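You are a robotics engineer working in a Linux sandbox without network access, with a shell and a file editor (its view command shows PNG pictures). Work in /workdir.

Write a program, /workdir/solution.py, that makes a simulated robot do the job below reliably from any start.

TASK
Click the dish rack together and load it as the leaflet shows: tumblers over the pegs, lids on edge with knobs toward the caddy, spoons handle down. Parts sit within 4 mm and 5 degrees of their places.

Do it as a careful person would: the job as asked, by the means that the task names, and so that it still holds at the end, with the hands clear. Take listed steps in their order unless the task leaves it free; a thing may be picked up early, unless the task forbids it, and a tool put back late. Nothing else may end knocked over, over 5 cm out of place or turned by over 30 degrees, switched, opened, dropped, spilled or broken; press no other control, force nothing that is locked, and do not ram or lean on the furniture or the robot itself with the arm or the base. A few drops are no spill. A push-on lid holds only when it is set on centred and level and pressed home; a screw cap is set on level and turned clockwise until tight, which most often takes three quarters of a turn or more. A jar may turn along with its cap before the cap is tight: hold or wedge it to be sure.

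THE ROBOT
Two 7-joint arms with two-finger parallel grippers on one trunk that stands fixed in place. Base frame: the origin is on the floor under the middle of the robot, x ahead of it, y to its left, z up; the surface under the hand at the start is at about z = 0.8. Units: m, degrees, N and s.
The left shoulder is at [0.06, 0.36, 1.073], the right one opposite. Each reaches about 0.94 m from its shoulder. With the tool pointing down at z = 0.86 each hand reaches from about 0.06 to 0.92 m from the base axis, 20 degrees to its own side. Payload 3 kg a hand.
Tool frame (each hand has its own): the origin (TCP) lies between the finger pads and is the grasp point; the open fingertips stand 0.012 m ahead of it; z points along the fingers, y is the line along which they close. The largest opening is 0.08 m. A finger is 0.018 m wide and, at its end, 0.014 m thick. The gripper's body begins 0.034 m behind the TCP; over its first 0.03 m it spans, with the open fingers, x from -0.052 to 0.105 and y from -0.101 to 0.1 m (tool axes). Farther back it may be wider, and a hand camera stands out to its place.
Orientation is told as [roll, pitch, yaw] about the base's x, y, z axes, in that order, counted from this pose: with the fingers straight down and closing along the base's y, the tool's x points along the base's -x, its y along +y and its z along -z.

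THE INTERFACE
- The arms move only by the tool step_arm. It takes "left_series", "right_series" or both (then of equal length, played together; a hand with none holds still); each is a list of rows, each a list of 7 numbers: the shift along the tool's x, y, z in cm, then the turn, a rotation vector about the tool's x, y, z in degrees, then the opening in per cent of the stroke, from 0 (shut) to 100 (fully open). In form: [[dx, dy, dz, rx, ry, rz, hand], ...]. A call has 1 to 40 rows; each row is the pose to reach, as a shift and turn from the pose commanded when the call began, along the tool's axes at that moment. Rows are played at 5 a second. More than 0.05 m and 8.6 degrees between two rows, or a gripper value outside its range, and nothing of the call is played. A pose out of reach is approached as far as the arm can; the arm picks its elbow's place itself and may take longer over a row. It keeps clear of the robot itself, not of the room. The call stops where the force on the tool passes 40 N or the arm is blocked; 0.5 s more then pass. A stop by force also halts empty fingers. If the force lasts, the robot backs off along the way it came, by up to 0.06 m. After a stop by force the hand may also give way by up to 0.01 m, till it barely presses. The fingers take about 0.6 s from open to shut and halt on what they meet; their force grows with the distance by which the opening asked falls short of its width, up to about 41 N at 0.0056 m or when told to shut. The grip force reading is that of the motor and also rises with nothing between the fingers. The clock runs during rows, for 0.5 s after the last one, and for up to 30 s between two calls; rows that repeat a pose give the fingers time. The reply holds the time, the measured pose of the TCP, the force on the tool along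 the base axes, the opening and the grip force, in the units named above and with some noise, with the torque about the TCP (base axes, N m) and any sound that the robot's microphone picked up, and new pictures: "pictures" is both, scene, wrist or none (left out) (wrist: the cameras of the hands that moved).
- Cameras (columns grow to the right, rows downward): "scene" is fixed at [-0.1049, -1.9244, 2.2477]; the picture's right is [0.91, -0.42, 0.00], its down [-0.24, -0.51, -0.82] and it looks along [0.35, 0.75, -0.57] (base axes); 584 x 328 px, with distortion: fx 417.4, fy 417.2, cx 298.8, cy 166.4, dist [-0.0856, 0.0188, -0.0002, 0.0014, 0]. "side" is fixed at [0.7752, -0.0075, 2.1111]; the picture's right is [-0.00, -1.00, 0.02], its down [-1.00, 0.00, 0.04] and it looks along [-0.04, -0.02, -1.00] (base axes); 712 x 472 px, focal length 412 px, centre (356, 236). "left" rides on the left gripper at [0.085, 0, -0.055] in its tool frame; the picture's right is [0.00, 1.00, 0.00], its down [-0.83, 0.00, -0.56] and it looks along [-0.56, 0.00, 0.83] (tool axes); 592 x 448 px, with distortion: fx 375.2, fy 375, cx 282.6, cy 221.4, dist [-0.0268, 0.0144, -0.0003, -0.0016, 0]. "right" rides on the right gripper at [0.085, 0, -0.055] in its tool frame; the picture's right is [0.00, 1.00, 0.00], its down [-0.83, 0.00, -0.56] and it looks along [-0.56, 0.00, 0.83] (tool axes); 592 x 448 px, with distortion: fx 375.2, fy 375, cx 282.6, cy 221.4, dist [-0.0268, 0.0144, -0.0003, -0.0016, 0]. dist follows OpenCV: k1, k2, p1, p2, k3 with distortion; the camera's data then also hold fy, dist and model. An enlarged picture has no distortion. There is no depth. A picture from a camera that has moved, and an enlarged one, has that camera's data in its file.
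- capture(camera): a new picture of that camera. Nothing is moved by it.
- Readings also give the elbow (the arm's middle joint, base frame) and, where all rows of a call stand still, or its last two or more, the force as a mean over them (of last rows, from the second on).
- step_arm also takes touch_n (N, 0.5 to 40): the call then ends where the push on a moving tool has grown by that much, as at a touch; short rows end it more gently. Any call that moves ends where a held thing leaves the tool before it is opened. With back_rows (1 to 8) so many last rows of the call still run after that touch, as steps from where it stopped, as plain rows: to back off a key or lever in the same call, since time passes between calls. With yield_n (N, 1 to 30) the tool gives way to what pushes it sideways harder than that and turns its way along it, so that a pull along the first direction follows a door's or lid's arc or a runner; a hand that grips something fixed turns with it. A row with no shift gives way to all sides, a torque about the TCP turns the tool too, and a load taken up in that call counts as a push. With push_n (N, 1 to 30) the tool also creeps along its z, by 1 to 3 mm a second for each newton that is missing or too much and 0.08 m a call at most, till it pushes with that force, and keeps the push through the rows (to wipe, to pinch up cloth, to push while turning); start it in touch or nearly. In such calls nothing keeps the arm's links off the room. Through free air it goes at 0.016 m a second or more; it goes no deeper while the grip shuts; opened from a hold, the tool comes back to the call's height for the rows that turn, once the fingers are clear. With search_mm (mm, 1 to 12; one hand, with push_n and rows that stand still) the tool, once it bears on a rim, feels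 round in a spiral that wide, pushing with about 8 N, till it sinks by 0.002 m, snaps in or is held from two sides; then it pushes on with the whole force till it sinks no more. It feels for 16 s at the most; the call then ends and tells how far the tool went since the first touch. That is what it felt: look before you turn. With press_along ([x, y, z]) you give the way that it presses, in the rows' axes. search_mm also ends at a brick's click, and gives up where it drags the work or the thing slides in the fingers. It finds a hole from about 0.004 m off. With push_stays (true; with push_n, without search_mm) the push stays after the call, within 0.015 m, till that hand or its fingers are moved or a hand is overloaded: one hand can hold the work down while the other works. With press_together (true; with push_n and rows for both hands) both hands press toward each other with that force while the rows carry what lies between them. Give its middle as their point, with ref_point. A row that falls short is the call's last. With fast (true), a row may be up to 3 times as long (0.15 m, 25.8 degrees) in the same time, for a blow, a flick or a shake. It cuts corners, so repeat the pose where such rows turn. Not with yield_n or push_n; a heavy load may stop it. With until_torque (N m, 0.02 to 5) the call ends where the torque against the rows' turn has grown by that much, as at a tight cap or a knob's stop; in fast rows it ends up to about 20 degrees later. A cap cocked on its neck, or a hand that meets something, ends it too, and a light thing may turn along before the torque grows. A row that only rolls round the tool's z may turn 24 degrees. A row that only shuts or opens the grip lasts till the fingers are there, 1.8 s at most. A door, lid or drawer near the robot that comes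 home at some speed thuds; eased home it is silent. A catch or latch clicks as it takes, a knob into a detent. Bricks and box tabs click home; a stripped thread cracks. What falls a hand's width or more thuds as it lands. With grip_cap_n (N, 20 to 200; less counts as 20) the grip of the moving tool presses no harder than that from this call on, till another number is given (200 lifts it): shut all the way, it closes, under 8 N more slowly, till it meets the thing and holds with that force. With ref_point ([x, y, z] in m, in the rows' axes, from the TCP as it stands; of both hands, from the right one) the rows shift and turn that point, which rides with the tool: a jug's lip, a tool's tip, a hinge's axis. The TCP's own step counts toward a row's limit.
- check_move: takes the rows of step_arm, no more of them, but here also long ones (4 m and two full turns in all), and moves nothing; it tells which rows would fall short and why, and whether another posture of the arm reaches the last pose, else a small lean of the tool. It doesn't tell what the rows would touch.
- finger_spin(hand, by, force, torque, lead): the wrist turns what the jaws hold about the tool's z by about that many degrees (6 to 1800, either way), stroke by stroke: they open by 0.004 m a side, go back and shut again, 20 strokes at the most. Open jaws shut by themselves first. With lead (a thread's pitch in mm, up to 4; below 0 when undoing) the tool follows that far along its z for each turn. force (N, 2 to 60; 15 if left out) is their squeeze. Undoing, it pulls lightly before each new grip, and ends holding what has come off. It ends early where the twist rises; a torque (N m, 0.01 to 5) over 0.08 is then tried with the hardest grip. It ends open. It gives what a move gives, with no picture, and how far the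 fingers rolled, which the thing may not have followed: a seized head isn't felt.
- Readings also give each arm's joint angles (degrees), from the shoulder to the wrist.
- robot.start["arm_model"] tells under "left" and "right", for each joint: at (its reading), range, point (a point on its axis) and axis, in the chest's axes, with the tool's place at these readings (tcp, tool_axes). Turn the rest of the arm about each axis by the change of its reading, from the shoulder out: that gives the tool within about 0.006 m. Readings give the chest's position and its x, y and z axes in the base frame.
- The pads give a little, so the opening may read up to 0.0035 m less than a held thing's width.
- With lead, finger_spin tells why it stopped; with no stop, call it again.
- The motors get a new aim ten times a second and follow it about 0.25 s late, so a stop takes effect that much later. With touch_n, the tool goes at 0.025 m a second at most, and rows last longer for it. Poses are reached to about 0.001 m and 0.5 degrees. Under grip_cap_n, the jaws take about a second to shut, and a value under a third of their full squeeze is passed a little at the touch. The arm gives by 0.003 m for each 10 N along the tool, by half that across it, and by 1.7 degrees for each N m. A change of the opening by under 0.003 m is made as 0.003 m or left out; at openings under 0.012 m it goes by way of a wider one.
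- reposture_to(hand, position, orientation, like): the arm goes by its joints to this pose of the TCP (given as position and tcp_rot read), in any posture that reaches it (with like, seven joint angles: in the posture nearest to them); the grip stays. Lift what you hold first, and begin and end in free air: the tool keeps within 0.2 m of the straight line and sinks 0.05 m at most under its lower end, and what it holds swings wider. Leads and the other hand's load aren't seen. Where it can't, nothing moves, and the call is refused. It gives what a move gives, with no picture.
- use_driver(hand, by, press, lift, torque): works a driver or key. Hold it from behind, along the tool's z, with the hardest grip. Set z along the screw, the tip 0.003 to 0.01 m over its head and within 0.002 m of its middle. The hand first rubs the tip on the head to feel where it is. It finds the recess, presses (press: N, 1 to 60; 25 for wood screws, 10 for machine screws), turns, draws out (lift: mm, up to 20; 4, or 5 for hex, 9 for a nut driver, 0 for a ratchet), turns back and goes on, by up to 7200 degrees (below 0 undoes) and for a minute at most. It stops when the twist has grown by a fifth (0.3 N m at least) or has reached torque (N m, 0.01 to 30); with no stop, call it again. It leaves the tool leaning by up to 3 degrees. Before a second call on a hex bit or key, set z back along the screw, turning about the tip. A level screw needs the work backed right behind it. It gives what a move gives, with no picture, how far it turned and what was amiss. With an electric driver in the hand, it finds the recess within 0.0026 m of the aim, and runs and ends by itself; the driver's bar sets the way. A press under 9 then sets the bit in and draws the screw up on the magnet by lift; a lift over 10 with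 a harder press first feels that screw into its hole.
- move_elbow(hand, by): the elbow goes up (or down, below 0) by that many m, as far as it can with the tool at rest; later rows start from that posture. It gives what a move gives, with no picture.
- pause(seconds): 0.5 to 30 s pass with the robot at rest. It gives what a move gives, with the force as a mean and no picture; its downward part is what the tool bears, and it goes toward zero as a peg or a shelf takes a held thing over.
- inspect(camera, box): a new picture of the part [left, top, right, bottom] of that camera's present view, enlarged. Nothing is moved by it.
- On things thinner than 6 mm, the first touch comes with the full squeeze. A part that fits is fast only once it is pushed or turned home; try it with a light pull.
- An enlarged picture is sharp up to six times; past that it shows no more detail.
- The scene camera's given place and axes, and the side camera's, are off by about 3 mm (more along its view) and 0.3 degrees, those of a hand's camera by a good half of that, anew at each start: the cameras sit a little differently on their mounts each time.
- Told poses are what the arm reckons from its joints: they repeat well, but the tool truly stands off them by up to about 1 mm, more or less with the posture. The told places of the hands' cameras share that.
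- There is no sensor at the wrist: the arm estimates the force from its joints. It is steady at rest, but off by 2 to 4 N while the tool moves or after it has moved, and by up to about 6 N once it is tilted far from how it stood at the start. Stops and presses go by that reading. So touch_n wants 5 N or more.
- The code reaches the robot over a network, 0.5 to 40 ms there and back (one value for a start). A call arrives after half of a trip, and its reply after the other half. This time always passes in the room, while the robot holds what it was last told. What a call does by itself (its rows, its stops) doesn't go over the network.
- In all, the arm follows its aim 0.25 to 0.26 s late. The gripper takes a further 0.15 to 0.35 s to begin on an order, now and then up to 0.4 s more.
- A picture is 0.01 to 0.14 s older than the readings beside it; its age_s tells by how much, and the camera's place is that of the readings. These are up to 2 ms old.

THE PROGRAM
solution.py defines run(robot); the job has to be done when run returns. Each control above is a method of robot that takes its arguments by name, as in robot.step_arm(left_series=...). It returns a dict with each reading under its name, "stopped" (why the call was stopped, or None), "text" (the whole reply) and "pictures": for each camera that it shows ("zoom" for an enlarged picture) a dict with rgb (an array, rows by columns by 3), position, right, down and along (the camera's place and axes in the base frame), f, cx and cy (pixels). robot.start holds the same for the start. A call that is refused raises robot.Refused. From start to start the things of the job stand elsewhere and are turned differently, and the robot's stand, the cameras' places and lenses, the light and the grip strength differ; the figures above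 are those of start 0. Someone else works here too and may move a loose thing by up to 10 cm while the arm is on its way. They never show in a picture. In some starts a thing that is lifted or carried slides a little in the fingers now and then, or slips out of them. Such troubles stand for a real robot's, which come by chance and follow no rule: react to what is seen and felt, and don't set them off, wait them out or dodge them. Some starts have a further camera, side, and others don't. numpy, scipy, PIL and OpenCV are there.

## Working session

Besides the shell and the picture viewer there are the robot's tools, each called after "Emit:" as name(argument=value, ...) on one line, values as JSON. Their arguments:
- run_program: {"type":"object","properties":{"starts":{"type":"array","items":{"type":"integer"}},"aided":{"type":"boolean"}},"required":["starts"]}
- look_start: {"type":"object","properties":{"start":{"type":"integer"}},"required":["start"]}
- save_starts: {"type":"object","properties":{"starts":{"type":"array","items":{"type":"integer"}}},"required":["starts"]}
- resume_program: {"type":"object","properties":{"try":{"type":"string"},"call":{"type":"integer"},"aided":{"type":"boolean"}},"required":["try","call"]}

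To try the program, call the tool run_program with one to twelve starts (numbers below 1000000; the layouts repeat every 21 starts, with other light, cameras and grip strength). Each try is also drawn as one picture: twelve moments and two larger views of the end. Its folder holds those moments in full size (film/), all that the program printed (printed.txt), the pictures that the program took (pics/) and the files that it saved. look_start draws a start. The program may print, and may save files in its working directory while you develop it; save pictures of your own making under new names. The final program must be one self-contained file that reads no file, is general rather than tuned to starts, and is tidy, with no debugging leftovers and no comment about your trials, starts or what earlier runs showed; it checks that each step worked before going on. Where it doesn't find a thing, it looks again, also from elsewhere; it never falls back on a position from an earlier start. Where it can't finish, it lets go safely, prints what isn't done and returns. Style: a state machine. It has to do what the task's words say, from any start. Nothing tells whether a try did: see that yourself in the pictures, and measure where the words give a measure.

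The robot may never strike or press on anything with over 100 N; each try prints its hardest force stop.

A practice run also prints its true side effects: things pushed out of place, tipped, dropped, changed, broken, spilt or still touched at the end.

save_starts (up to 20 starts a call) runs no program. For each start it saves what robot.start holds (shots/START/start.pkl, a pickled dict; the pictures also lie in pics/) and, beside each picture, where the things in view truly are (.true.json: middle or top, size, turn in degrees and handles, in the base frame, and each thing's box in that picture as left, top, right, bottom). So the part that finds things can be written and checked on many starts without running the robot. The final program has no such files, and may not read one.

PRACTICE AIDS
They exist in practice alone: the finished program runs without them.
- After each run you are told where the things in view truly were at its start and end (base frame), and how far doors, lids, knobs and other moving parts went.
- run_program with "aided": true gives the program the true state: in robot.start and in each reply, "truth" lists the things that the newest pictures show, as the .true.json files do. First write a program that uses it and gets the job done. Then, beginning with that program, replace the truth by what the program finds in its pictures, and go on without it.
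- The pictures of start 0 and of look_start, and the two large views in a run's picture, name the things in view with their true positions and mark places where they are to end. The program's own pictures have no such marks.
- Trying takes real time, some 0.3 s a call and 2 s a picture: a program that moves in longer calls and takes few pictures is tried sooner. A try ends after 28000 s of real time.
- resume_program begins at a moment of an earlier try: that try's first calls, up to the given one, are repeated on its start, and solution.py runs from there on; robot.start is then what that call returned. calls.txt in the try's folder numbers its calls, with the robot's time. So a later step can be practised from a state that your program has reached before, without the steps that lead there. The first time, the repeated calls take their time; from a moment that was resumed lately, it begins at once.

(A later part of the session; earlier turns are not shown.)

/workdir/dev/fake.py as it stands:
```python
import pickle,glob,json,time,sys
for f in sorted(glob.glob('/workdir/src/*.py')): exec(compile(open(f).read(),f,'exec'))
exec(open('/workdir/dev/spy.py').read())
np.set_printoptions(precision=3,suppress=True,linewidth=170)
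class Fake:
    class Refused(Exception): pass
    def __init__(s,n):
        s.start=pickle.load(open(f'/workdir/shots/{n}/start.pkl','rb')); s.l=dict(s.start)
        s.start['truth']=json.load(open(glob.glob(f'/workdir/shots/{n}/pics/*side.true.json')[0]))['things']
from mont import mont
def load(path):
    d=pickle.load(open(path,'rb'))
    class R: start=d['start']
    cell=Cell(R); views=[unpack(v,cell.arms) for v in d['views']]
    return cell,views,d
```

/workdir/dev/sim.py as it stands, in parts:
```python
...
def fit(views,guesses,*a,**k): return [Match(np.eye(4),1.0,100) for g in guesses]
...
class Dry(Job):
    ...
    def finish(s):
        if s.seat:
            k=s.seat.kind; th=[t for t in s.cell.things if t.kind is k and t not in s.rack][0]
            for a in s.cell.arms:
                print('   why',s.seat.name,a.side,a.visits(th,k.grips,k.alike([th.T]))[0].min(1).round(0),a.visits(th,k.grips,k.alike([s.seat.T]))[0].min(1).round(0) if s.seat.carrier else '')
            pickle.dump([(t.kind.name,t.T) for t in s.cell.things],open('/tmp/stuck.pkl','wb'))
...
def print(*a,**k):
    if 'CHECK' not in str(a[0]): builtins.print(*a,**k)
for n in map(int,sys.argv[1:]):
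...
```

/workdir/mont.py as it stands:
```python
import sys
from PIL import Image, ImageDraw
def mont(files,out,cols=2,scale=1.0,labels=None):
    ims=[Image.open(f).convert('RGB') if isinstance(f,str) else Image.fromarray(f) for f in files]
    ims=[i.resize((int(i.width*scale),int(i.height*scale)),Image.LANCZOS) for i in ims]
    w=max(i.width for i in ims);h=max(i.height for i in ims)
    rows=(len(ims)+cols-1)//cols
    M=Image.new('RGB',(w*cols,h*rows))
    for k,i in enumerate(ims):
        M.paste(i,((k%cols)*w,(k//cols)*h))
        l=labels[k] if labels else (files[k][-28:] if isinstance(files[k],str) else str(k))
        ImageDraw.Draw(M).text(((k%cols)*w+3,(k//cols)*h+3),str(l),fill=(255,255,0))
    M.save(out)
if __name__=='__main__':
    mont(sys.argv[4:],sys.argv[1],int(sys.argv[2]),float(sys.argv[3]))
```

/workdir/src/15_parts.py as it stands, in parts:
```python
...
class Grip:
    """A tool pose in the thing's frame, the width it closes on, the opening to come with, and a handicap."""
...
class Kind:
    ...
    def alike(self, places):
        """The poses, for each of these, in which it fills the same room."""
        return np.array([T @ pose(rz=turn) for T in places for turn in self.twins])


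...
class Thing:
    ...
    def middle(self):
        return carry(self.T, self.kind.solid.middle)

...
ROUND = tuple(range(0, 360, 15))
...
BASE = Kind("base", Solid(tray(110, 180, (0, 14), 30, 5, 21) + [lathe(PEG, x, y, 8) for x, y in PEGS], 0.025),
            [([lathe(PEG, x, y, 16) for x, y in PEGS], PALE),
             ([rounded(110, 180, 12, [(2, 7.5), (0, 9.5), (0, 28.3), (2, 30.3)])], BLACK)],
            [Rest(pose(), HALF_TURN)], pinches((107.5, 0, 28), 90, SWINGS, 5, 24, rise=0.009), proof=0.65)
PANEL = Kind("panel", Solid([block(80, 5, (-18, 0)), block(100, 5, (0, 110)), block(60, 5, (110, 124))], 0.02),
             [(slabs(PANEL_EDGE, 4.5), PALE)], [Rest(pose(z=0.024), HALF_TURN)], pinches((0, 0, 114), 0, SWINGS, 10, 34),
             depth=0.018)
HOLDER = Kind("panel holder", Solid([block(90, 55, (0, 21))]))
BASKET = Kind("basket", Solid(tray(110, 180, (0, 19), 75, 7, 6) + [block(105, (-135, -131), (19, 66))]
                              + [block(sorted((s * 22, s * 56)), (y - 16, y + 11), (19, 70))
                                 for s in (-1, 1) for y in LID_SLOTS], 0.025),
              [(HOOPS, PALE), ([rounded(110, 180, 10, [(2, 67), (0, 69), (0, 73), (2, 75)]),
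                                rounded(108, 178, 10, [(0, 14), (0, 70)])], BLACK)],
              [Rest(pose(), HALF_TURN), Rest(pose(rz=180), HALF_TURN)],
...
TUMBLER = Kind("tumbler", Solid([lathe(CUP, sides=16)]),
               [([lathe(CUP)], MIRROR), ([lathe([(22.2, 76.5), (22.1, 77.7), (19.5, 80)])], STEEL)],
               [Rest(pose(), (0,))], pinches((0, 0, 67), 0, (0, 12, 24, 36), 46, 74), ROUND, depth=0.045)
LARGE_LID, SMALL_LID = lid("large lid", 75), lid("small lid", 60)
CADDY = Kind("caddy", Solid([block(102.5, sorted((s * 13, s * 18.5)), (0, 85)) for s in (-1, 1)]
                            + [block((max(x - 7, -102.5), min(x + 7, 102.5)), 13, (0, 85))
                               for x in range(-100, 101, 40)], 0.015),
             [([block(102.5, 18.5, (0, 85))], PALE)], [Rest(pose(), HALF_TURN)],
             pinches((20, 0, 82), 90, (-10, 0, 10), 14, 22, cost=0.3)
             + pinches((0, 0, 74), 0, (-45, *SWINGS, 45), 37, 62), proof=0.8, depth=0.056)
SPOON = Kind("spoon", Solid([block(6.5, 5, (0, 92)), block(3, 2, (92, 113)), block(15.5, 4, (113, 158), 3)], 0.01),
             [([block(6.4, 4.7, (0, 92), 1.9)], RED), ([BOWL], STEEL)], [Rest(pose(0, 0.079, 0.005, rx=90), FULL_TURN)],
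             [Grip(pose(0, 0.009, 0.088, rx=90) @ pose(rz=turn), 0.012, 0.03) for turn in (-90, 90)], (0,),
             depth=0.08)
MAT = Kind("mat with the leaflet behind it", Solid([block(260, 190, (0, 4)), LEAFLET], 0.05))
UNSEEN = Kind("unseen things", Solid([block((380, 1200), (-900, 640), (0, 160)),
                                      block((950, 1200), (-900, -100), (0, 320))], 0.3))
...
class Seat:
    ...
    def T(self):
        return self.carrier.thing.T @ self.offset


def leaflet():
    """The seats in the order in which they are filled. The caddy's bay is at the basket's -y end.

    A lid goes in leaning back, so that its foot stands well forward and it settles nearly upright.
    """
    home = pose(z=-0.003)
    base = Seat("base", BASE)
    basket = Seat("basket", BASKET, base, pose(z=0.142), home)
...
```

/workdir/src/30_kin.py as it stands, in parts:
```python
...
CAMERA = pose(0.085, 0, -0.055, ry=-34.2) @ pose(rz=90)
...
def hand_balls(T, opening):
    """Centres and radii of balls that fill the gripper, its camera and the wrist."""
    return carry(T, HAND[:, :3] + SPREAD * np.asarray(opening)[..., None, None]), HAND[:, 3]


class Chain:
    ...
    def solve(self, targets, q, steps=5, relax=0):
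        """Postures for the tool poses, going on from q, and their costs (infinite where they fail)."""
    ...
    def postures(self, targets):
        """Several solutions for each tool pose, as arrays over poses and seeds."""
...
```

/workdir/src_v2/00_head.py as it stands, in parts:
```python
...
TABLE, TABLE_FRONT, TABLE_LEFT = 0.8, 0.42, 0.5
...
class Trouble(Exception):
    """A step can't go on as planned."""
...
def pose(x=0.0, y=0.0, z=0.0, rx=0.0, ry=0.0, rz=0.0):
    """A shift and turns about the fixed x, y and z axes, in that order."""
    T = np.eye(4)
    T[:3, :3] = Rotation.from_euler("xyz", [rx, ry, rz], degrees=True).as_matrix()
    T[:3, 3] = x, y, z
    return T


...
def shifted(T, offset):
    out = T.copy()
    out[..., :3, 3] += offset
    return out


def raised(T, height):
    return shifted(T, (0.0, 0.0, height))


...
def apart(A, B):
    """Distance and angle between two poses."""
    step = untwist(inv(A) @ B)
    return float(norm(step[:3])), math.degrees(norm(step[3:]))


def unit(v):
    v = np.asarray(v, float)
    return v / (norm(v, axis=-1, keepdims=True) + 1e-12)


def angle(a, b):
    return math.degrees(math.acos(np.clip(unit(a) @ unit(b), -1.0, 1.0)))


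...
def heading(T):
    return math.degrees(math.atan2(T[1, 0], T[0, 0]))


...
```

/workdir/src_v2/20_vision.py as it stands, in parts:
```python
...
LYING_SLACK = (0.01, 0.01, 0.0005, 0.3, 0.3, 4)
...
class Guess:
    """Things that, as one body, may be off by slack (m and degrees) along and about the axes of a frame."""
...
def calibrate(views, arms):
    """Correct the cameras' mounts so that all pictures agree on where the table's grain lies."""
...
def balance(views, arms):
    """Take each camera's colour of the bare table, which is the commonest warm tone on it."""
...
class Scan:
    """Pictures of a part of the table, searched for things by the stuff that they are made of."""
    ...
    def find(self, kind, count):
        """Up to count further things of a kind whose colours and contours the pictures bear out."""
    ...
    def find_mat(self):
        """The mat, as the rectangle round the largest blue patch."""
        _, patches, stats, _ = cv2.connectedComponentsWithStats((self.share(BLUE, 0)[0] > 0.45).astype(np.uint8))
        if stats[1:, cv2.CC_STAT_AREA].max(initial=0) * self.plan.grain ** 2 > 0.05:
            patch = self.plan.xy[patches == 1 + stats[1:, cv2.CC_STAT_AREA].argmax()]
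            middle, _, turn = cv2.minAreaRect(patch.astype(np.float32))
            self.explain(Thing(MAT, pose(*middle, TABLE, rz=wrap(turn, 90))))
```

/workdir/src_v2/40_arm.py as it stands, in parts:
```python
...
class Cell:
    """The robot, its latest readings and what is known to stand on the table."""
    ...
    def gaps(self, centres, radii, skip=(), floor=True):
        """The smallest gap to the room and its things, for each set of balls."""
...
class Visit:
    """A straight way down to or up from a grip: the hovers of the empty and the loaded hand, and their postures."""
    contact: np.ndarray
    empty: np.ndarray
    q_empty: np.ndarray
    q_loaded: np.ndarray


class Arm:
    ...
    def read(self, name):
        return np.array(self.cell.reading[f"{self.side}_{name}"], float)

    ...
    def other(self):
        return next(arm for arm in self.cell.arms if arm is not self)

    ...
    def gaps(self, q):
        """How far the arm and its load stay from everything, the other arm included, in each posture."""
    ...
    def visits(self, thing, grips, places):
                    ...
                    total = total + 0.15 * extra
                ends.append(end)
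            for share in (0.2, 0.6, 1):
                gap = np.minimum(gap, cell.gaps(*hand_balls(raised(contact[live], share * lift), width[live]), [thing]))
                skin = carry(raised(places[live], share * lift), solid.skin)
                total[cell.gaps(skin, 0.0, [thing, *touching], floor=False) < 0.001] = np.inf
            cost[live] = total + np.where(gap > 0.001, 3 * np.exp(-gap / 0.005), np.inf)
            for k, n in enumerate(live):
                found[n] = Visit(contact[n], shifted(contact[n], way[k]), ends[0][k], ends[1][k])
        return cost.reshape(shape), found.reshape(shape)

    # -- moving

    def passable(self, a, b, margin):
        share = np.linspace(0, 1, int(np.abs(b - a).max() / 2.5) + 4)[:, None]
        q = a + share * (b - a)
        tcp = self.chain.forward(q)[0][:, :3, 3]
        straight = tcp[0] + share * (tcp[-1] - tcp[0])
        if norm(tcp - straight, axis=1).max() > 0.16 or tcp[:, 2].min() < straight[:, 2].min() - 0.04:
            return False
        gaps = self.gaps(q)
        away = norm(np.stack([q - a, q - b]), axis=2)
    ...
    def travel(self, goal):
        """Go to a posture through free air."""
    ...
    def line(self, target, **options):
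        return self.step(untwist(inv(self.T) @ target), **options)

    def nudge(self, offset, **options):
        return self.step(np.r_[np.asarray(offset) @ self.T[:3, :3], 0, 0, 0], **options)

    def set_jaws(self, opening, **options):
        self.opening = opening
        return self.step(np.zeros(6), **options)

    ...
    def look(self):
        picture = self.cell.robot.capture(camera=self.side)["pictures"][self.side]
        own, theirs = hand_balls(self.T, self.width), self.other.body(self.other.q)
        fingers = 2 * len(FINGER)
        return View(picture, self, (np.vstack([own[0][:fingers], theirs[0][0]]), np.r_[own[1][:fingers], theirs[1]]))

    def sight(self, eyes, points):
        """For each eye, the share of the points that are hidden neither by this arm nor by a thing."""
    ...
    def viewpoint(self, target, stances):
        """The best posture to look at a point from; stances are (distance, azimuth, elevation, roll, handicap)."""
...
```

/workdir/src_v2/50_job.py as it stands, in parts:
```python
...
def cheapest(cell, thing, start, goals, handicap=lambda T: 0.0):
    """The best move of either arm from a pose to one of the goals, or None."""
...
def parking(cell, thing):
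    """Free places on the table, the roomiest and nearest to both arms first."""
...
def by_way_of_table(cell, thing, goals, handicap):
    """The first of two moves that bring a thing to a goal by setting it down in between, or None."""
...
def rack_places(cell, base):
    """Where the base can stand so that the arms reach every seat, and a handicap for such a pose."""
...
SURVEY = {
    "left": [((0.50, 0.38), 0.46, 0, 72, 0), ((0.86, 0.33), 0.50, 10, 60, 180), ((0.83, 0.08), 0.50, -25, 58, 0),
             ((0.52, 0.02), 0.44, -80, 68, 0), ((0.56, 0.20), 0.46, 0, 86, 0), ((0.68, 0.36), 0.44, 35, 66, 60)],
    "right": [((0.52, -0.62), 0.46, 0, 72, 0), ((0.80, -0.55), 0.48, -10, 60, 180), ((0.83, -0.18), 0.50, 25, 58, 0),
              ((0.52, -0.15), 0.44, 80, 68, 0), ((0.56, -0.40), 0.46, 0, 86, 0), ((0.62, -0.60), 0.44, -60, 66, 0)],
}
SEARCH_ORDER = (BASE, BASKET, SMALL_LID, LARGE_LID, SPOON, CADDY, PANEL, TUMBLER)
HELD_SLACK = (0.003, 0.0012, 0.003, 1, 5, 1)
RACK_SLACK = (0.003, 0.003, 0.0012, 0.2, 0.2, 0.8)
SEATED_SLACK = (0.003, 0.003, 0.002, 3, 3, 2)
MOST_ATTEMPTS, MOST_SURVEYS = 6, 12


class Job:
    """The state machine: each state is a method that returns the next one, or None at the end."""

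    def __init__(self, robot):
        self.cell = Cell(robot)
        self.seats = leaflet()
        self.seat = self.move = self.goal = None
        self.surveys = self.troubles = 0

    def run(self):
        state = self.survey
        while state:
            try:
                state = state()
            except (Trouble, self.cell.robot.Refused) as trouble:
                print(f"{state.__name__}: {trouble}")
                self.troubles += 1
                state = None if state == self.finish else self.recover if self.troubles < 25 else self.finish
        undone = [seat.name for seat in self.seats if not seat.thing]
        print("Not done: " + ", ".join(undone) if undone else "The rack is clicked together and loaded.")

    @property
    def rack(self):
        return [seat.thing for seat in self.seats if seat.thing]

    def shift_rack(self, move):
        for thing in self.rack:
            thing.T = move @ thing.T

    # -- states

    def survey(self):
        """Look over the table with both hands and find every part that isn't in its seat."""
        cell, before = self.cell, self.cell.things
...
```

```bash
cd /workdir && python - <<'E'
p='src/50_job.py'; s=open(p).read()
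a=s.index('SEARCH_ORDER')
s=s[:a]+'''SEARCH_ORDER = (BASE, BASKET, SMALL_LID, LARGE_LID, SPOON, CADDY, PANEL, TUMBLER)
STANDING_SLACK = (0.004, 0.004, 0.0005, 0.3, 0.3, 3)
HELD_SLACK = (0.003, 0.0012, 0.003, 1, 5, 1)
RACK_SLACK = (0.003, 0.003, 0.0012, 0.2, 0.2, 0.8)
SEATED_SLACK = (0.003, 0.003, 0.002, 3, 3, 2)
MOST_ATTEMPTS, MOST_SURVEYS, MOST_TROUBLES = 7, 15, 25


class Job:
    """The state machine: each state is a method that returns the next one, or None at the end."""

    def __init__(self, robot):
        self.cell = Cell(robot)
        self.seats = leaflet()
        self.seat = self.move = self.twin = self.last_seen = None
        self.parks = False
        self.surveys = self.troubles = 0

    def run(self):
        state = self.survey
        while state:
            try:
                state = state()
            except (Trouble, self.cell.robot.Refused) as trouble:
                print(f"{state.__name__}: {trouble}")
                self.troubles += 1
                state = None if state == self.finish else self.recover if self.troubles < MOST_TROUBLES else self.finish
        undone = [seat.name for seat in self.seats if not seat.thing]
        print("Not done: " + ", ".join(undone) if undone else "The rack is clicked together and loaded.")

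    # -- states

    def survey(self):
        """Look over the table with both hands and find every part that isn't in its seat."""
        cell, before = self.cell, self.cell.things
        cell.things = [Thing(UNSEEN, pose(z=TABLE)), *self.rack]
        try:
            views = [view for arm in cell.arms for view in self.sweep(arm)]
        finally:
            cell.things = before
        if not self.surveys:
            balance(views, cell.arms)
            calibrate(views, cell.arms)
        self.surveys += 1
        scan = Scan(views, self.rack)
        scan.find_mat()
        wanted = [seat.kind for seat in self.seats if not seat.thing]
        found = {kind: scan.find(kind, wanted.count(kind)) for kind in SEARCH_ORDER if kind in wanted}
        cell.things = scan.known + [thing for thing in before if thing.kind is HOLDER]
        panels = found.get(PANEL, [])
        if len(panels) == 2 and norm(panels[0].middle - panels[1].middle) < 0.08:
            holder = Thing(HOLDER, pose(*(panels[0].middle + panels[1].middle)[:2] / 2, TABLE, rz=heading(panels[0].T)))
            cell.things = scan.known + [holder]
        complete = sum(map(len, found.values())) == len(wanted) and any(thing.kind is MAT for thing in cell.things)
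        return self.choose if complete or self.surveys % 3 == 0 else self.survey

    def choose(self):
        """Take the next empty seat and plan a move that brings a thing to it, or nearer to it."""
        cell = self.cell
        self.seat = seat = next((seat for seat in self.seats if not seat.thing), None)
        if seat is None:
            return self.finish
        seat.attempts += 1
        if seat.attempts > MOST_ATTEMPTS or self.surveys > MOST_SURVEYS:
            return self.finish
        loose = [thing for thing in cell.things if thing.kind is seat.kind and thing not in self.rack]
        if not loose:
            return self.survey
        if seat.carrier:
            base = self.rack[0].T
            self.shift_rack(pose(*base[:2, 3], TABLE, rz=heading(base)) @ inv(base))
            goals, handicap = [seat.T @ seat.entry], lambda T: 0.0
        else:
            goals, handicap = rack_places(cell, loose[0])
            if not goals:
                raise Trouble("there is no room for the rack")
        loose.sort(key=lambda thing: norm(thing.middle - goals[0][:3, 3]))
        direct = (cheapest(cell, thing, thing.T, goals, handicap) for thing in loose)
        move = next((move for move in direct if move), None)
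        self.parks = move is None
        move = move or by_way_of_table(cell, loose[0], goals, handicap)
        if move is None:
            raise Trouble(f"no arm can bring a {seat.kind.name} to its seat")
        self.move, self.twin = move, inv(goals[0]) @ move.end
        return self.approach

    def approach(self):
        """Close in on the thing, checking on the way that it is still there."""
        move, arm, thing = self.move, self.move.arm, self.move.thing
        thing.T = move.start
        arm.other.travel(arm.other.home)
        if arm.opening < 0.08:
            arm.set_jaws(0.08)
        arm.travel(move.take.q_empty)
        for share in (0.35, 0.0):
            self.locate(STANDING_SLACK)
            arm.opening = move.grip.opening
            target = shifted(thing.T @ move.grip.T, share * move.take.way)
            if arm.line(target, **({"pace": 0.03} if share else {"touch_n": 10}))["stopped"]:
                if apart(arm.T, target)[0] > 0.004:
                    raise Trouble(f"the hand met something on its way to the {thing.kind.name}")
        return self.grasp

    def grasp(self):
        """Shut the jaws and lift the thing."""
        move, arm, thing = self.move, self.move.arm, self.move.thing
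        arm.set_jaws(0.0)
        if not self.holds():
            raise Trouble(f"the jaws missed the {thing.kind.name}")
        arm.load, arm.held = thing, inv(arm.T) @ thing.T
        for height, pace in ((0.01, 0.01), (thing.kind.lift - 0.01, 0.03)):
            if arm.nudge((0, 0, height), pace=pace)["stopped"]:
                raise Trouble(f"the {thing.kind.name} didn't come up")
        return self.carry

    def carry(self):
        """Take the thing to the hover over its new place."""
        self.move.arm.travel(self.move.leave.q_loaded)
        if not self.holds():
            raise Trouble(f"the {self.move.thing.kind.name} has left the hand")
        return self.align if self.seat.carrier and not self.parks else self.set_down

    def set_down(self):
        """Stand the thing on the table."""
        move, arm = self.move, self.move.arm
        self.measure([arm.look()])
        arm.line(raised(move.end, 0.012) @ inv(arm.held), pace=0.02)
        arm.line(raised(move.end, -0.004) @ inv(arm.held), touch_n=7)
        arm.load, move.thing.T = None, move.end
        return self.release

    def align(self):
        """Bring the thing just over its seat, measuring both with the cameras of the two hands."""
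        arm, seat = self.move.arm, self.seat
        self.post_watcher()
        for _ in range(2):
            self.measure([arm.look(), arm.other.look()], self.landmarks())
            if not arm.fits(self.goal @ inv(arm.held)):
                raise Trouble(f"the {seat.kind.name} has slid too far in the fingers")
            arm.line(raised(self.goal, seat.kind.depth + 0.011) @ inv(arm.held), pace=0.02)
        return self.insert

    def insert(self):
        """Lower the thing into its seat; a panel is pressed till it clicks."""
        arm, seat = self.move.arm, self.seat
        reply = arm.line(self.goal @ inv(arm.held), touch_n=8)
        short = arm.load.T[2, 3] - self.goal[2, 3]
        if not self.holds():
            raise Trouble(f"the {seat.kind.name} has left the hand")
        if short > 0.01:
            seat.attempts += 1
            if seat.attempts > MOST_ATTEMPTS:
                raise Trouble(f"the {seat.kind.name} doesn't go into its seat")
            arm.nudge((0, 0, seat.kind.lift - short), pace=0.02)
            return self.align
        if seat.kind is PANEL:
            for _ in range(16):
                if "snap" in reply["text"]:
                    break
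                reply = arm.nudge((0, 0, -0.002), hold=1)
            arm.nudge((0, 0, 0.0003 * max(arm.read("force")[2], 0)))
        arm.load, self.move.thing.T = None, seat.T @ self.twin
        return self.release

    def release(self):
        """Let go and draw the hand back."""
        move, arm = self.move, self.move.arm
        arm.set_jaws(move.grip.opening)
        arm.nudge(move.leave.way, pace=0.025)
        arm.set_jaws(0.08)
        return self.check

    def check(self):
        """See where the thing has come to rest, and count the seat as filled if it is there."""
        move, seat, thing = self.move, self.seat, self.move.thing
        if self.parks or not seat.carrier:
            self.locate(LYING_SLACK)
            if not self.parks:
                seat.thing = thing
                if thing.T[0, 0] < 0:
                    thing.T = thing.T @ pose(rz=180)
            return self.choose
        views = [move.arm.look(), move.arm.other.look()]
        placed, rack = fit(views, [Guess([thing], SEATED_SLACK), Guess(self.landmarks(), RACK_SLACK)],
                           self.cell.things, views[0])
        thing.T = placed.move @ thing.T @ inv(self.twin)
        self.shift_rack(rack.move)
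        if seat.takes(thing):
            seat.thing = thing
        return self.choose

    def recover(self):
        """Back the hand out of what went wrong; what it still holds is stood on the table."""
        if self.move:
            arm = self.move.arm
            self.last_seen = self.move.thing.middle[:2]
            if arm.load and self.holds():
                arm.back_out(arm.load.kind.lift)
                return self.put_aside
            arm.load = None
            arm.set_jaws(max(self.move.grip.opening, arm.opening))
            arm.back_out(0.1)
            arm.travel(arm.home)
            self.move = None
        return self.survey

    def put_aside(self):
        """Plan to stand what the hand holds on a free part of the table."""
        move, arm, kind = self.move, self.move.arm, self.move.thing.kind
        arm.other.travel(arm.other.home)
        grip, places = Grip(inv(arm.held), move.grip.width, move.grip.opening), parking(self.cell, move.thing)
        for k in range(0, len(places), 24):
            some = kind.alike(places[k:k + 24])
            costs, visits = arm.visits(move.thing, [grip], some)
            if np.isfinite(costs).any():
                move.end, move.leave, self.parks = some[costs.argmin()], visits[0, costs.argmin()], True
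                return self.carry
        raise Trouble(f"there is no place to stand the {kind.name}")

    def finish(self):
        """Lower what is still held till it rests, let go, and take both hands away."""
        for arm in sorted(self.cell.arms, key=lambda arm: arm.T[2, 3]):
            if arm.load:
                for _ in range(4):
                    if arm.nudge((0, 0, -0.15), touch_n=7)["stopped"]:
                        break
                arm.load = None
                arm.set_jaws(self.move.grip.opening)
                arm.back_out(0.1)
            arm.travel(arm.home)

    # -- helpers of the states

    @property
    def rack(self):
        return [seat.thing for seat in self.seats if seat.thing]

    @property
    def goal(self):
        return self.seat.T @ self.seat.entry @ self.twin

    def shift_rack(self, move):
        for thing in self.rack:
            thing.T = move @ thing.T

    def holds(self):
        return abs(self.move.arm.width - self.move.grip.width) < 0.0035

    def sweep(self, arm):
        """One hand's pictures of its half of the table and of where a thing was lost, from new sides each time."""
        arm.other.travel(arm.other.home)
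        arm.set_jaws(0.08)
        swing = (0, 25, -25)[self.surveys % 3]
        closer = [] if self.last_seen is None else [(self.last_seen, 0.4, azimuth, 68, 0) for azimuth in (-50, 50)]
        for spot, distance, azimuth, elevation, roll in SURVEY[arm.side] + closer:
            q = arm.viewpoint((*spot, TABLE), [(distance + more, azimuth + swing, elevation, roll + turn,
                                                abs(turn) / 30 + 10 * more)
                                               for turn in (0, -30, 30, -60, 60) for more in (0, 0.06, 0.12)])
            if q is not None:
                arm.travel(q)
                yield arm.look()

    def locate(self, slack):
        """Find the thing of the present move anew in a picture of the hand that is over it."""
        thing = self.move.thing
        match, = fit([self.move.arm.look()], [Guess([thing], slack)], self.cell.things)
        if match.support < 0.7 * thing.kind.proof:
            raise Trouble(f"the {thing.kind.name} is no longer where it was")
        thing.T = match.move @ thing.T

    def landmarks(self):
        """The things by which the seat is told."""
        return [self.seat.carrier.thing] + [thing for thing in self.rack if self.seat.kind is BASKET and thing.kind is PANEL]

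    def post_watcher(self):
        """Send the free hand to where it sees the load and its seat from another side than the carrying hand."""
        arm, load = self.move.arm, self.move.thing
        target = (load.middle + carry(self.move.end, load.kind.solid.middle)) / 2
        near = np.vstack([carry(thing.T, thing.kind.solid.skin) for thing in self.landmarks()])
        near = near[np.argsort(cdist(near, carry(load.T, load.kind.solid.skin)).min(1))[:40]]
        skin = carry(load.T, load.kind.solid.skin)
        points = np.vstack([near, skin[::max(len(skin) // 40, 1)]]) + (0, 0, 0.003)
        reach = 0.3 + norm(load.kind.solid.high - load.kind.solid.low) / 4
        stances = np.array([(reach + more, azimuth, elevation, 0, 6 * more) for more in (0, 0.1)
                            for azimuth in range(-120, 121, 20) for elevation in (20, 35, 50)], float)
        rays = np.array([pose(ry=90 + elevation, rz=azimuth)[:3, 2] for _, azimuth, elevation, _, _ in stances])
        own = unit(target - (arm.T @ CAMERA)[:3, 3])
        stances[:, 4] += 2 * (rays @ own) ** 2 - 10 * arm.sight(target - stances[:, :1] * rays, points)
        q = arm.other.viewpoint(target, stances)
        if q is not None:
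            arm.other.travel(q)

    def measure(self, views, landmarks=()):
        """Find how the load sits in the hand, however it has slid, and where the rack stands."""
        arm, load = self.move.arm, self.move.thing
        others, tries = [thing for thing in self.cell.things if thing is not load], []
        for slide in (0, -5, 5, -10, 10):
            T = arm.T @ pose(ry=slide) @ arm.held
            guesses = [Guess([Thing(load.kind, T)], HELD_SLACK, arm.T)] + ([Guess(landmarks, RACK_SLACK)] if landmarks else [])
            matches = fit(views, guesses, others, views[0])
            tries.append((matches[0].support - abs(slide) / 400, matches[0].move @ T, matches))
        _, load.T, matches = max(tries, key=lambda entry: entry[0])
        arm.held = inv(arm.T) @ load.T
        if landmarks:
            self.shift_rack(matches[1].move)
        return matches


def run(robot):
    Job(robot).run()
'''
open(p,'w').write(s)
p='src/40_arm.py'; s=open(p).read()
s=s.replace('''    """A straight way down to or up from a grip: the hovers of the empty and the loaded hand, and their postures."""
    contact: np.ndarray
    empty: np.ndarray
''','''    """The straight way of the empty hand from a grip to its hover, and the hover postures without and with load."""
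    way: np.ndarray
''').replace("Visit(contact[n], shifted(contact[n], way[k]), ends[0][k], ends[1][k])","Visit(way[k], ends[0][k], ends[1][k])")
s=s.replace('''    # -- moving

''','''    def fits(self, T):
        """Whether the hand has room at a nearby pose, and reaches it."""
        room = self.cell.gaps(*hand_balls(T[None], self.width), [self.load])[0]
        return room > -0.002 and np.isfinite(self.chain.solve(T[None], self.q[None], steps=10)[1][0])

    # -- moving

''')
s=s.replace('''    def set_jaws(''','''    def back_out(self, distance):
        """If the hand is close to something, draw it up or, where that is freer and it is empty, back."""
        if self.gaps(self.q)[0] < 0.015:
            ways = distance * np.array([(0, 0, 1)] + ([] if self.load else [-self.T[:3, 2]]))
            room = [self.cell.gaps(*hand_balls(shifted(np.array([self.T] * 4), np.outer((0.1, 0.3, 0.6, 1), way)),
                                               self.width)).min() for way in ways]
            self.nudge(ways[np.argmax(room)], pace=0.02)

    def set_jaws(''')
open(p,'w').write(s)
p='src/15_parts.py'; s=open(p).read()
s=s.replace('''        return self.carrier.thing.T @ self.offset
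''','''        return self.carrier.thing.T @ self.offset

    def miss(self, thing):
        """How far the thing's middle is from its place, and by how much it is turned."""
        turn = angle(thing.T[:3, 2], self.T[:3, 2]) if self.kind.twins is ROUND else apart(thing.T, self.T)[1]
        return norm(thing.middle - carry(self.T, self.kind.solid.middle)), turn

    def takes(self, thing):
        return (np.array(self.miss(thing)) < self.play).all()
''')
open(p,'w').write(s)
E
sed -i "s/if 'CHECK' not in str(a\[0\]): //" dev/sim.py; sed -i "s/k.alike(\[s.seat.T\]))/k.alike([s.seat.T@s.seat.entry]))/" dev/sim.py; time bash dev/all9.sh dev/sim.py
```

```text
choose: no arm can bring a caddy to its seat
   why caddy left [ 1.  1.  1.  1.  1.  1. inf inf  1. inf  1.  1.  1.  1.  1.  1. inf  1. inf inf] [inf inf inf inf inf inf inf inf inf inf inf inf inf inf inf inf inf inf inf inf]
   why caddy right [inf inf inf inf inf inf inf inf inf inf inf inf inf inf inf inf inf inf inf inf] [ 1.  1.  1.  1.  1.  1. inf inf inf inf inf inf inf inf inf inf inf inf inf inf]
Not done: caddy, spoon 1, spoon 2, spoon 3, spoon 4, spoon 5
0 28s 248 80 bas:l2/7@0.76,-0.02,176 end:l4/1 end:r4/1 tum:l7/4 tum:l4/2 tum:r7/2 tum:r2/2 tum:r3/1 tum:r7/2 basP:l13/1@0.84,0.36,90 bas:l5/4 lid:r2/2 lid:r1/2 lid:r2/4 lid:r1/4
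choose: no arm can bring a caddy to its seat
   why caddy left [ 0.  1.  1.  0.  1.  0. inf inf  1. inf  0.  0.  1.  1.  0.  0. inf  1. inf inf] [inf inf inf inf inf inf inf inf inf inf inf inf inf inf inf inf inf inf inf inf]
   why caddy right [inf inf inf inf inf inf inf inf inf inf inf inf inf inf inf inf inf inf inf inf] [ 1.  1.  1.  1.  1.  1. inf inf inf inf inf inf inf inf inf inf inf inf inf inf]
Not done: caddy, spoon 1, spoon 2, spoon 3, spoon 4, spoon 5
1 28s 241 83 bas:r9/4@0.76,-0.07,176 end:l5/1 end:r5/1 tum:r4/2 tum:r5/2 tum:r7/2 tum:r2/2 tum:r1/1 tum:r7/2 bas:l5/1 lid:r1/2 lid:r1/2 lid:r2/4 lid:r1/4
approach: there is no room for the right arm
   why end panel 2 left [ 0. inf  0.  1.  1.  1.  1.  0. inf  0.] [inf inf inf inf inf inf inf inf inf inf]
   why end panel 2 right [ 2. inf inf  1. inf inf  1. inf inf  2.] [ 1. inf  0.  0.  0.  0.  0.  0. inf  1.]
Not done: end panel 2, tumbler 1, tumbler 2, tumbler 3, tumbler 4, tumbler 5, tumbler 6, basket, lid 1, lid 2, lid 3, lid 4, caddy, spoon 1, spoon 2, spoon 3, spoon 4, spoon 5
2 2s 34 9 bas:r5/1@0.76,-0.08,180 end:l7/1 end:r6/2
choose: no arm can bring a caddy to its seat
   why caddy left [ 1.  1.  1.  1.  1.  1. inf inf  0. inf  1.  1.  1.  1.  1.  1. inf  0. inf inf] [inf inf inf inf inf inf inf inf inf inf inf inf inf inf inf inf inf inf inf inf]
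   why caddy right [inf inf inf inf inf inf inf inf inf inf inf inf inf inf inf inf inf inf inf inf] [ 1.  1.  1.  1.  1.  1. inf inf inf inf inf inf inf inf inf inf inf inf inf inf]
Not done: caddy, spoon 1, spoon 2, spoon 3, spoon 4, spoon 5
3 31s 235 77 bas:r5/1@0.76,-0.10,180 end:l7/1 end:r4/1 tum:r4/2 tum:r5/2 tum:r7/2 tum:r2/2 tum:r0/1 tum:r7/2 bas:l3/3 lid:r1/2 lid:r1/2 lid:r2/4 lid:r1/4
choose: no arm can bring a caddy to its seat
   why caddy left [ 1.  1.  1.  1.  1.  1. inf inf  0. inf  0.  1.  1.  1.  1.  0. inf  0. inf inf] [inf inf inf inf inf inf inf inf inf inf inf inf inf inf inf inf inf inf inf inf]
   why caddy right [inf inf inf inf inf inf inf inf inf inf inf inf inf inf inf inf inf inf inf inf] [ 1.  1.  1.  1.  1.  1. inf inf inf inf inf inf inf inf inf inf inf inf inf inf]
Not done: caddy, spoon 1, spoon 2, spoon 3, spoon 4, spoon 5
4 34s 250 82 bas:r5/1@0.76,-0.11,180 end:l2/1 end:r4/1 tum:r4/2 tum:r5/2 tum:r7/2 tum:r2/2 tum:r0/1 tum:r7/2 basP:l13/2@0.84,0.32,90 bas:l3/1 lid:r1/2 lid:r2/2 lid:r2/4 lid:r1/4
choose: no arm can bring a caddy to its seat
   why caddy left [ 1.  1.  1.  1.  2.  1. inf inf  0. inf  1.  1.  1.  1.  1.  1. inf  0. inf inf] [inf inf inf inf inf inf inf inf inf inf inf inf inf inf inf inf inf inf inf inf]
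   why caddy right [inf inf inf inf inf inf inf inf inf inf inf inf inf inf inf inf inf inf inf inf] [ 1.  1.  1.  1.  1.  1. inf inf inf inf inf inf inf inf inf inf inf inf inf inf]
Not done: caddy, spoon 1, spoon 2, spoon 3, spoon 4, spoon 5
5 30s 249 81 bas:r7/4@0.76,-0.06,-176 end:l5/1 end:r3/1 tum:r4/2 tum:r5/2 tum:r7/2 tum:r2/2 tum:r1/1 tum:r7/2 basP:l13/2@0.84,0.36,90 bas:l3/1 lid:r2/3 lid:r2/2 lid:r2/4 lid:r1/4
choose: no arm can bring a basket to its seat
   why basket left [inf inf inf inf inf inf inf inf inf inf inf inf inf inf inf inf inf inf inf inf] [inf inf inf  0. inf  1. inf inf inf inf inf inf inf inf inf inf inf inf inf inf]
   why basket right [inf inf inf inf inf inf inf inf inf inf inf inf inf inf inf inf inf inf inf inf] [inf inf  0.  4.  0.  2.  0.  1. inf inf inf inf inf inf inf inf inf inf inf inf]
Not done: basket, lid 1, lid 2, lid 3, lid 4, caddy, spoon 1, spoon 2, spoon 3, spoon 4, spoon 5
6 13s 153 50 bas:r0/4@0.77,-0.10,180 end:l2/1 end:r4/1 tum:r4/2 tum:r5/2 tum:r7/2 tum:r2/2 tum:r0/1 tum:r7/2
choose: no arm can bring a caddy to its seat
   why caddy left [ 1.  1.  1.  1.  1.  1. inf inf  1. inf  1.  1.  1.  1.  1.  1. inf  1. inf inf] [inf inf inf inf inf inf inf inf inf inf inf inf inf inf inf inf inf inf inf inf]
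   why caddy right [inf inf inf inf inf inf inf inf inf inf inf inf inf inf inf inf inf inf inf inf] [ 1.  1.  3.  1.  1.  1. inf inf inf inf inf inf inf inf inf inf inf inf inf inf]
Not done: caddy, spoon 1, spoon 2, spoon 3, spoon 4, spoon 5
7 28s 239 81 bas:r9/4@0.77,-0.09,-176 end:l2/1 end:r4/1 tum:r4/2 tum:r5/2 tum:r7/2 tum:r2/2 tum:r1/1 tum:r7/2 bas:l5/2 lid:r1/2 lid:r1/2 lid:r2/4 lid:r1/4
choose: no arm can bring a caddy to its seat
   why caddy left [ 0.  1.  0.  1.  1.  0. inf inf  0. inf  0.  1.  1.  1.  1.  0. inf  0. inf inf] [inf inf inf inf inf inf inf inf inf inf inf inf inf inf inf inf inf inf inf inf]
   why caddy right [inf inf inf inf inf inf inf inf inf inf inf inf inf inf inf inf inf inf inf inf] [ 1.  1.  1.  1.  1.  1. inf inf inf inf inf inf inf inf inf inf inf inf inf inf]
Not done: caddy, spoon 1, spoon 2, spoon 3, spoon 4, spoon 5
8 24s 235 77 bas:r5/1@0.76,-0.09,180 end:l2/1 end:r3/1 tum:r4/2 tum:r5/2 tum:r7/2 tum:r2/2 tum:r0/1 tum:r7/2 bas:l3/1 lid:r2/2 lid:r1/2 lid:r2/4 lid:r1/4
approach: there is no room for the right arm
   why end panel 2 left [ 0. inf  1.  1.  1.  1.  1.  1. inf  0.] [inf inf inf inf inf inf inf inf inf inf]
   why end panel 2 right [ 1. inf  1.  0.  0.  0.  0.  1. inf  1.] [ 1. inf  0.  0.  0.  0.  0.  0. inf  1.]
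Not done: end panel 2, tumbler 1, tumbler 2, tumbler 3, tumbler 4, tumbler 5, tumbler 6, basket, lid 1, lid 2, lid 3, lid 4, caddy, spoon 1, spoon 2, spoon 3, spoon 4, spoon 5
9 2s 34 9 bas:r5/2@0.77,-0.09,176 end:l7/2 end:r5/1
choose: no arm can bring a caddy to its seat
   why caddy left [ 0.  1.  1.  1.  1.  0. inf inf  0. inf  1.  1.  1.  1.  1.  1. inf  0. inf inf] [inf inf inf inf inf inf inf inf inf inf inf inf inf inf inf inf inf inf inf inf]
   why caddy right [inf inf inf inf inf inf inf inf inf inf inf inf inf inf inf inf inf inf inf inf] [ 1.  1.  1.  1.  1.  1. inf inf inf inf inf inf inf inf inf inf inf inf inf inf]
Not done: caddy, spoon 1, spoon 2, spoon 3, spoon 4, spoon 5
10 26s 237 79 bas:r7/3@0.76,-0.05,180 end:l7/1 end:r5/1 tum:r4/3 tum:r5/2 tum:r7/2 tum:r2/2 tum:r1/1 tum:r7/2 bas:l5/1 lid:r2/3 lid:r1/2 lid:r2/4 lid:r1/4
choose: no arm can bring a spoon to its seat
   why spoon 1 left [ 2. inf] [inf inf]
   why spoon 1 right [ 3. inf] [inf inf]
Not done: spoon 1, spoon 2, spoon 3, spoon 4, spoon 5
11 49s 277 88 bas:r5/1@0.76,-0.10,180 end:l7/1 end:r5/1 tum:r4/2 tum:r5/2 tum:r7/2 tum:r2/2 tum:r1/1 tum:r7/2 basP:l13/2@0.88,0.36,90 bas:l3/2 lid:r1/2 lid:r2/2 lid:r2/4 lid:r1/4 cadP:l15/1@0.56,0.28,180 cad:r1/2
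approach: there is no room for the right arm
   why caddy left [ 1.  1.  1.  1.  1.  1. inf inf  1. inf  1.  1.  1.  1.  1.  1. inf  1. inf inf] [inf inf inf inf inf inf inf inf inf inf inf inf inf inf inf inf inf inf inf inf]
   why caddy right [inf inf  1.  1.  1.  1. inf inf inf inf inf  1. inf inf  1. inf inf inf inf inf] [ 1.  1.  1.  1.  1.  1. inf inf inf inf inf inf inf inf inf inf inf inf inf inf]
Not done: caddy, spoon 1, spoon 2, spoon 3, spoon 4, spoon 5
12 23s 248 80 bas:r5/2@0.76,-0.05,180 end:l5/1 end:r6/1 tum:r4/2 tum:r5/2 tum:r7/2 tum:r2/2 tum:r3/1 tum:r7/2 bas:l5/1 lid:r2/3 lid:r1/2 lid:r2/4 lid:r1/4 cadP:l8/2@0.48,0.32,-90 cad:r5/2
approach: there is no room for the right arm
   why end panel 2 left [ 0. inf  1.  1.  1.  1.  1.  1. inf  0.] [inf inf inf inf inf inf inf inf inf inf]
   why end panel 2 right [inf inf inf  1. inf inf  1. inf inf inf] [ 1. inf  0.  0.  0.  0.  0.  0. inf  1.]
Not done: end panel 2, tumbler 1, tumbler 2, tumbler 3, tumbler 4, tumbler 5, tumbler 6, basket, lid 1, lid 2, lid 3, lid 4, caddy, spoon 1, spoon 2, spoon 3, spoon 4, spoon 5
13 2s 34 9 bas:r5/3@0.76,-0.03,180 end:l5/1 end:r6/2
choose: no arm can bring a spoon to its seat
   why spoon 1 left [ 2. inf] [inf inf]
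   why spoon 1 right [ 2. inf] [inf inf]
Not done: spoon 1, spoon 2, spoon 3, spoon 4, spoon 5
14 34s 268 89 bas:r5/2@0.77,-0.13,180 end:l2/1 end:r4/1 tum:r4/2 tum:r5/2 tum:r7/2 tum:r2/2 tum:r1/1 tum:r7/2 bas:l3/1 lid:r1/2 lid:r2/2 lid:r1/4 lid:r1/4 cadP:l15/1@0.56,0.28,150 cad:r1/2
carry: the right arm finds no free way
choose: no arm can bring a spoon to its seat
   why spoon 1 left [inf inf] [inf inf]
   why spoon 1 right [3. 4.] [inf inf]
Not done: spoon 1, spoon 2, spoon 3, spoon 4, spoon 5
15 32s 278 88 bas:r5/2@0.76,-0.14,180 end:l2/1 end:r5/1 tum:r4/2 tum:r5/2 tum:r7/2 tum:r2/1 tum:r1/1 tum:r0/2 basP:l6/2@0.80,0.28,-60 bas:l3/2 lid:r1/2 lid:r2/2 lid:r2/4 lid:r1/4 cad:r5/2 cad:r5/4
choose: no arm can bring a basket to its seat
   why basket left [inf inf inf inf inf inf inf inf inf inf inf inf  1.  2.  1.  1.  2.  2. inf inf] [inf inf inf  0. inf  1. inf inf inf inf inf inf inf inf inf inf inf inf inf inf]
   why basket right [inf inf inf inf inf inf inf inf inf inf inf inf inf inf inf inf inf inf inf inf] [inf inf  0.  4.  0.  2.  0.  1. inf inf inf inf inf inf inf inf inf inf inf inf]
Not done: basket, lid 1, lid 2, lid 3, lid 4, caddy, spoon 1, spoon 2, spoon 3, spoon 4, spoon 5
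16 10s 152 49 bas:r5/1@0.76,-0.10,180 end:l2/1 end:r4/1 tum:r4/2 tum:r5/2 tum:r7/2 tum:r2/2 tum:r1/1 tum:r7/2
choose: no arm can bring a caddy to its seat
   why caddy left [ 0.  1.  1.  0.  1.  0. inf inf  0. inf  0.  0.  1.  1.  0.  0. inf  0. inf inf] [inf inf inf inf inf inf inf inf inf inf inf inf inf inf inf inf inf inf inf inf]
   why caddy right [inf inf inf inf inf inf inf inf inf inf inf inf inf inf inf inf inf inf inf inf] [ 1.  1.  1.  1.  1.  1. inf inf inf inf inf inf inf inf inf inf inf inf inf inf]
Not done: caddy, spoon 1, spoon 2, spoon 3, spoon 4, spoon 5
17 26s 248 80 bas:r5/1@0.76,-0.09,180 end:l7/1 end:r4/1 tum:r4/2 tum:r5/2 tum:r7/2 tum:r2/2 tum:r0/1 tum:r7/2 basP:l13/1@0.84,0.36,90 bas:l3/1 lid:r1/2 lid:r1/2 lid:r2/4 lid:r1/4
choose: no arm can bring a caddy to its seat
   why caddy left [ 1.  1.  1.  1.  1.  1. inf inf  0. inf  0.  2.  1.  1.  2.  0. inf  0. inf inf] [inf inf inf inf inf inf inf inf inf inf inf inf inf inf inf inf inf inf inf inf]
   why caddy right [inf inf inf inf inf inf inf inf inf inf inf inf inf inf inf inf inf inf inf inf] [ 1.  1.  1.  1.  1.  1. inf inf inf inf inf inf inf inf inf inf inf inf inf inf]
Not done: caddy, spoon 1, spoon 2, spoon 3, spoon 4, spoon 5
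18 28s 249 81 bas:r5/2@0.77,-0.11,180 end:l7/1 end:r4/1 tum:r4/2 tum:r5/2 tum:r7/2 tum:r2/2 tum:r0/1 tum:r7/2 basP:l12/2@0.84,0.32,90 bas:l3/1 lid:r2/2 lid:r2/2 lid:r2/4 lid:r1/4
choose: no arm can bring a spoon to its seat
   IK short right
   IK short right
   IK short right
   why spoon 1 left [ 2. inf] [inf inf]
   why spoon 1 right [ 2. inf] [inf inf]
Not done: spoon 1, spoon 2, spoon 3, spoon 4, spoon 5
19 32s 265 85 bas:r3/4@0.78,-0.08,180 end:l7/1 end:r3/2 tum:r6/3 tum:r5/2 tum:r7/2 tum:r2/2 tum:r1/1 tum:r7/2 bas:l3/1 lid:r2/3 lid:r2/2 lid:r2/4 lid:r1/4 cadP:l10/1@0.52,0.20,-60 cad:r5/2
choose: no arm can bring a caddy to its seat
   why caddy left [ 0.  1.  1.  1.  1.  1. inf inf  0. inf  1.  1.  1.  1.  1.  1. inf  0. inf inf] [inf inf inf inf inf inf inf inf inf inf inf inf inf inf inf inf inf inf inf inf]
   why caddy right [inf inf inf inf inf inf inf inf inf inf inf inf inf inf inf inf inf inf inf inf] [ 1.  1.  1.  1.  1.  1. inf inf inf inf inf inf inf inf inf inf inf inf inf inf]
Not done: caddy, spoon 1, spoon 2, spoon 3, spoon 4, spoon 5
20 28s 236 78 bas:r5/1@0.76,-0.09,180 end:l2/1 end:r3/1 tum:r4/2 tum:r5/2 tum:r7/2 tum:r2/2 tum:r1/1 tum:r7/2 bas:l3/1 lid:r1/2 lid:r1/2 lid:r2/4 lid:r1/4
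real	4m25.339s
user	8m27.359s
sys	0m0.897s
```

```bash
cd /workdir && cat > dev/top.py <<'E'
def topview(things,extra=(),title='',S=420):
    im=np.full((int(0.9*S),int(1.55*S),3),255,np.uint8)
    px=lambda p:np.c_[(0.68-p[:,1])*S,(1.22-p[:,0])*S].astype(np.int32)
    for x in np.arange(0.4,1.21,0.1): cv2.polylines(im,[px(np.array([[x,0.68],[x,-0.9]]))],False,(225,225,225))
    for y in np.arange(-0.8,0.61,0.1): cv2.polylines(im,[px(np.array([[0.3,y],[1.3,y]]))],False,(225,225,225) if abs(y)>0.01 else (150,150,150))
    for col,ts in (((0,0,0),things),((0,0,255),extra)):
        for t in ts:
            for p in t.kind.solid.pieces: cv2.polylines(im,[cv2.convexHull(px(carry(t.T,p)))],True,col)
    cv2.putText(im,str(title),(5,20),0,0.6,(0,0,255),2)
    return im
def grid(ims,cols,out):
    while len(ims)%cols: ims.append(ims[0]*0)
    cv2.imwrite(out,np.vstack([np.hstack(ims[i:i+cols]) for i in range(0,len(ims),cols)]))
E
python - <<'E'
exec(open('dev/fake.py').read()); exec(open('dev/top.py').read())
kinds={k.name:k for k in list(globals().values()) if isinstance(k,Kind)}
grid([topview([Thing(kinds[k],T) for k,T in pickle.load(open(f'sv/found{n}.pkl','rb'))],title=n,S=340) for n in (0,2,3,6,9,11,12,13,15,16,19,20)],3,'v/top.png')
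E
```

```text
(no output)
```

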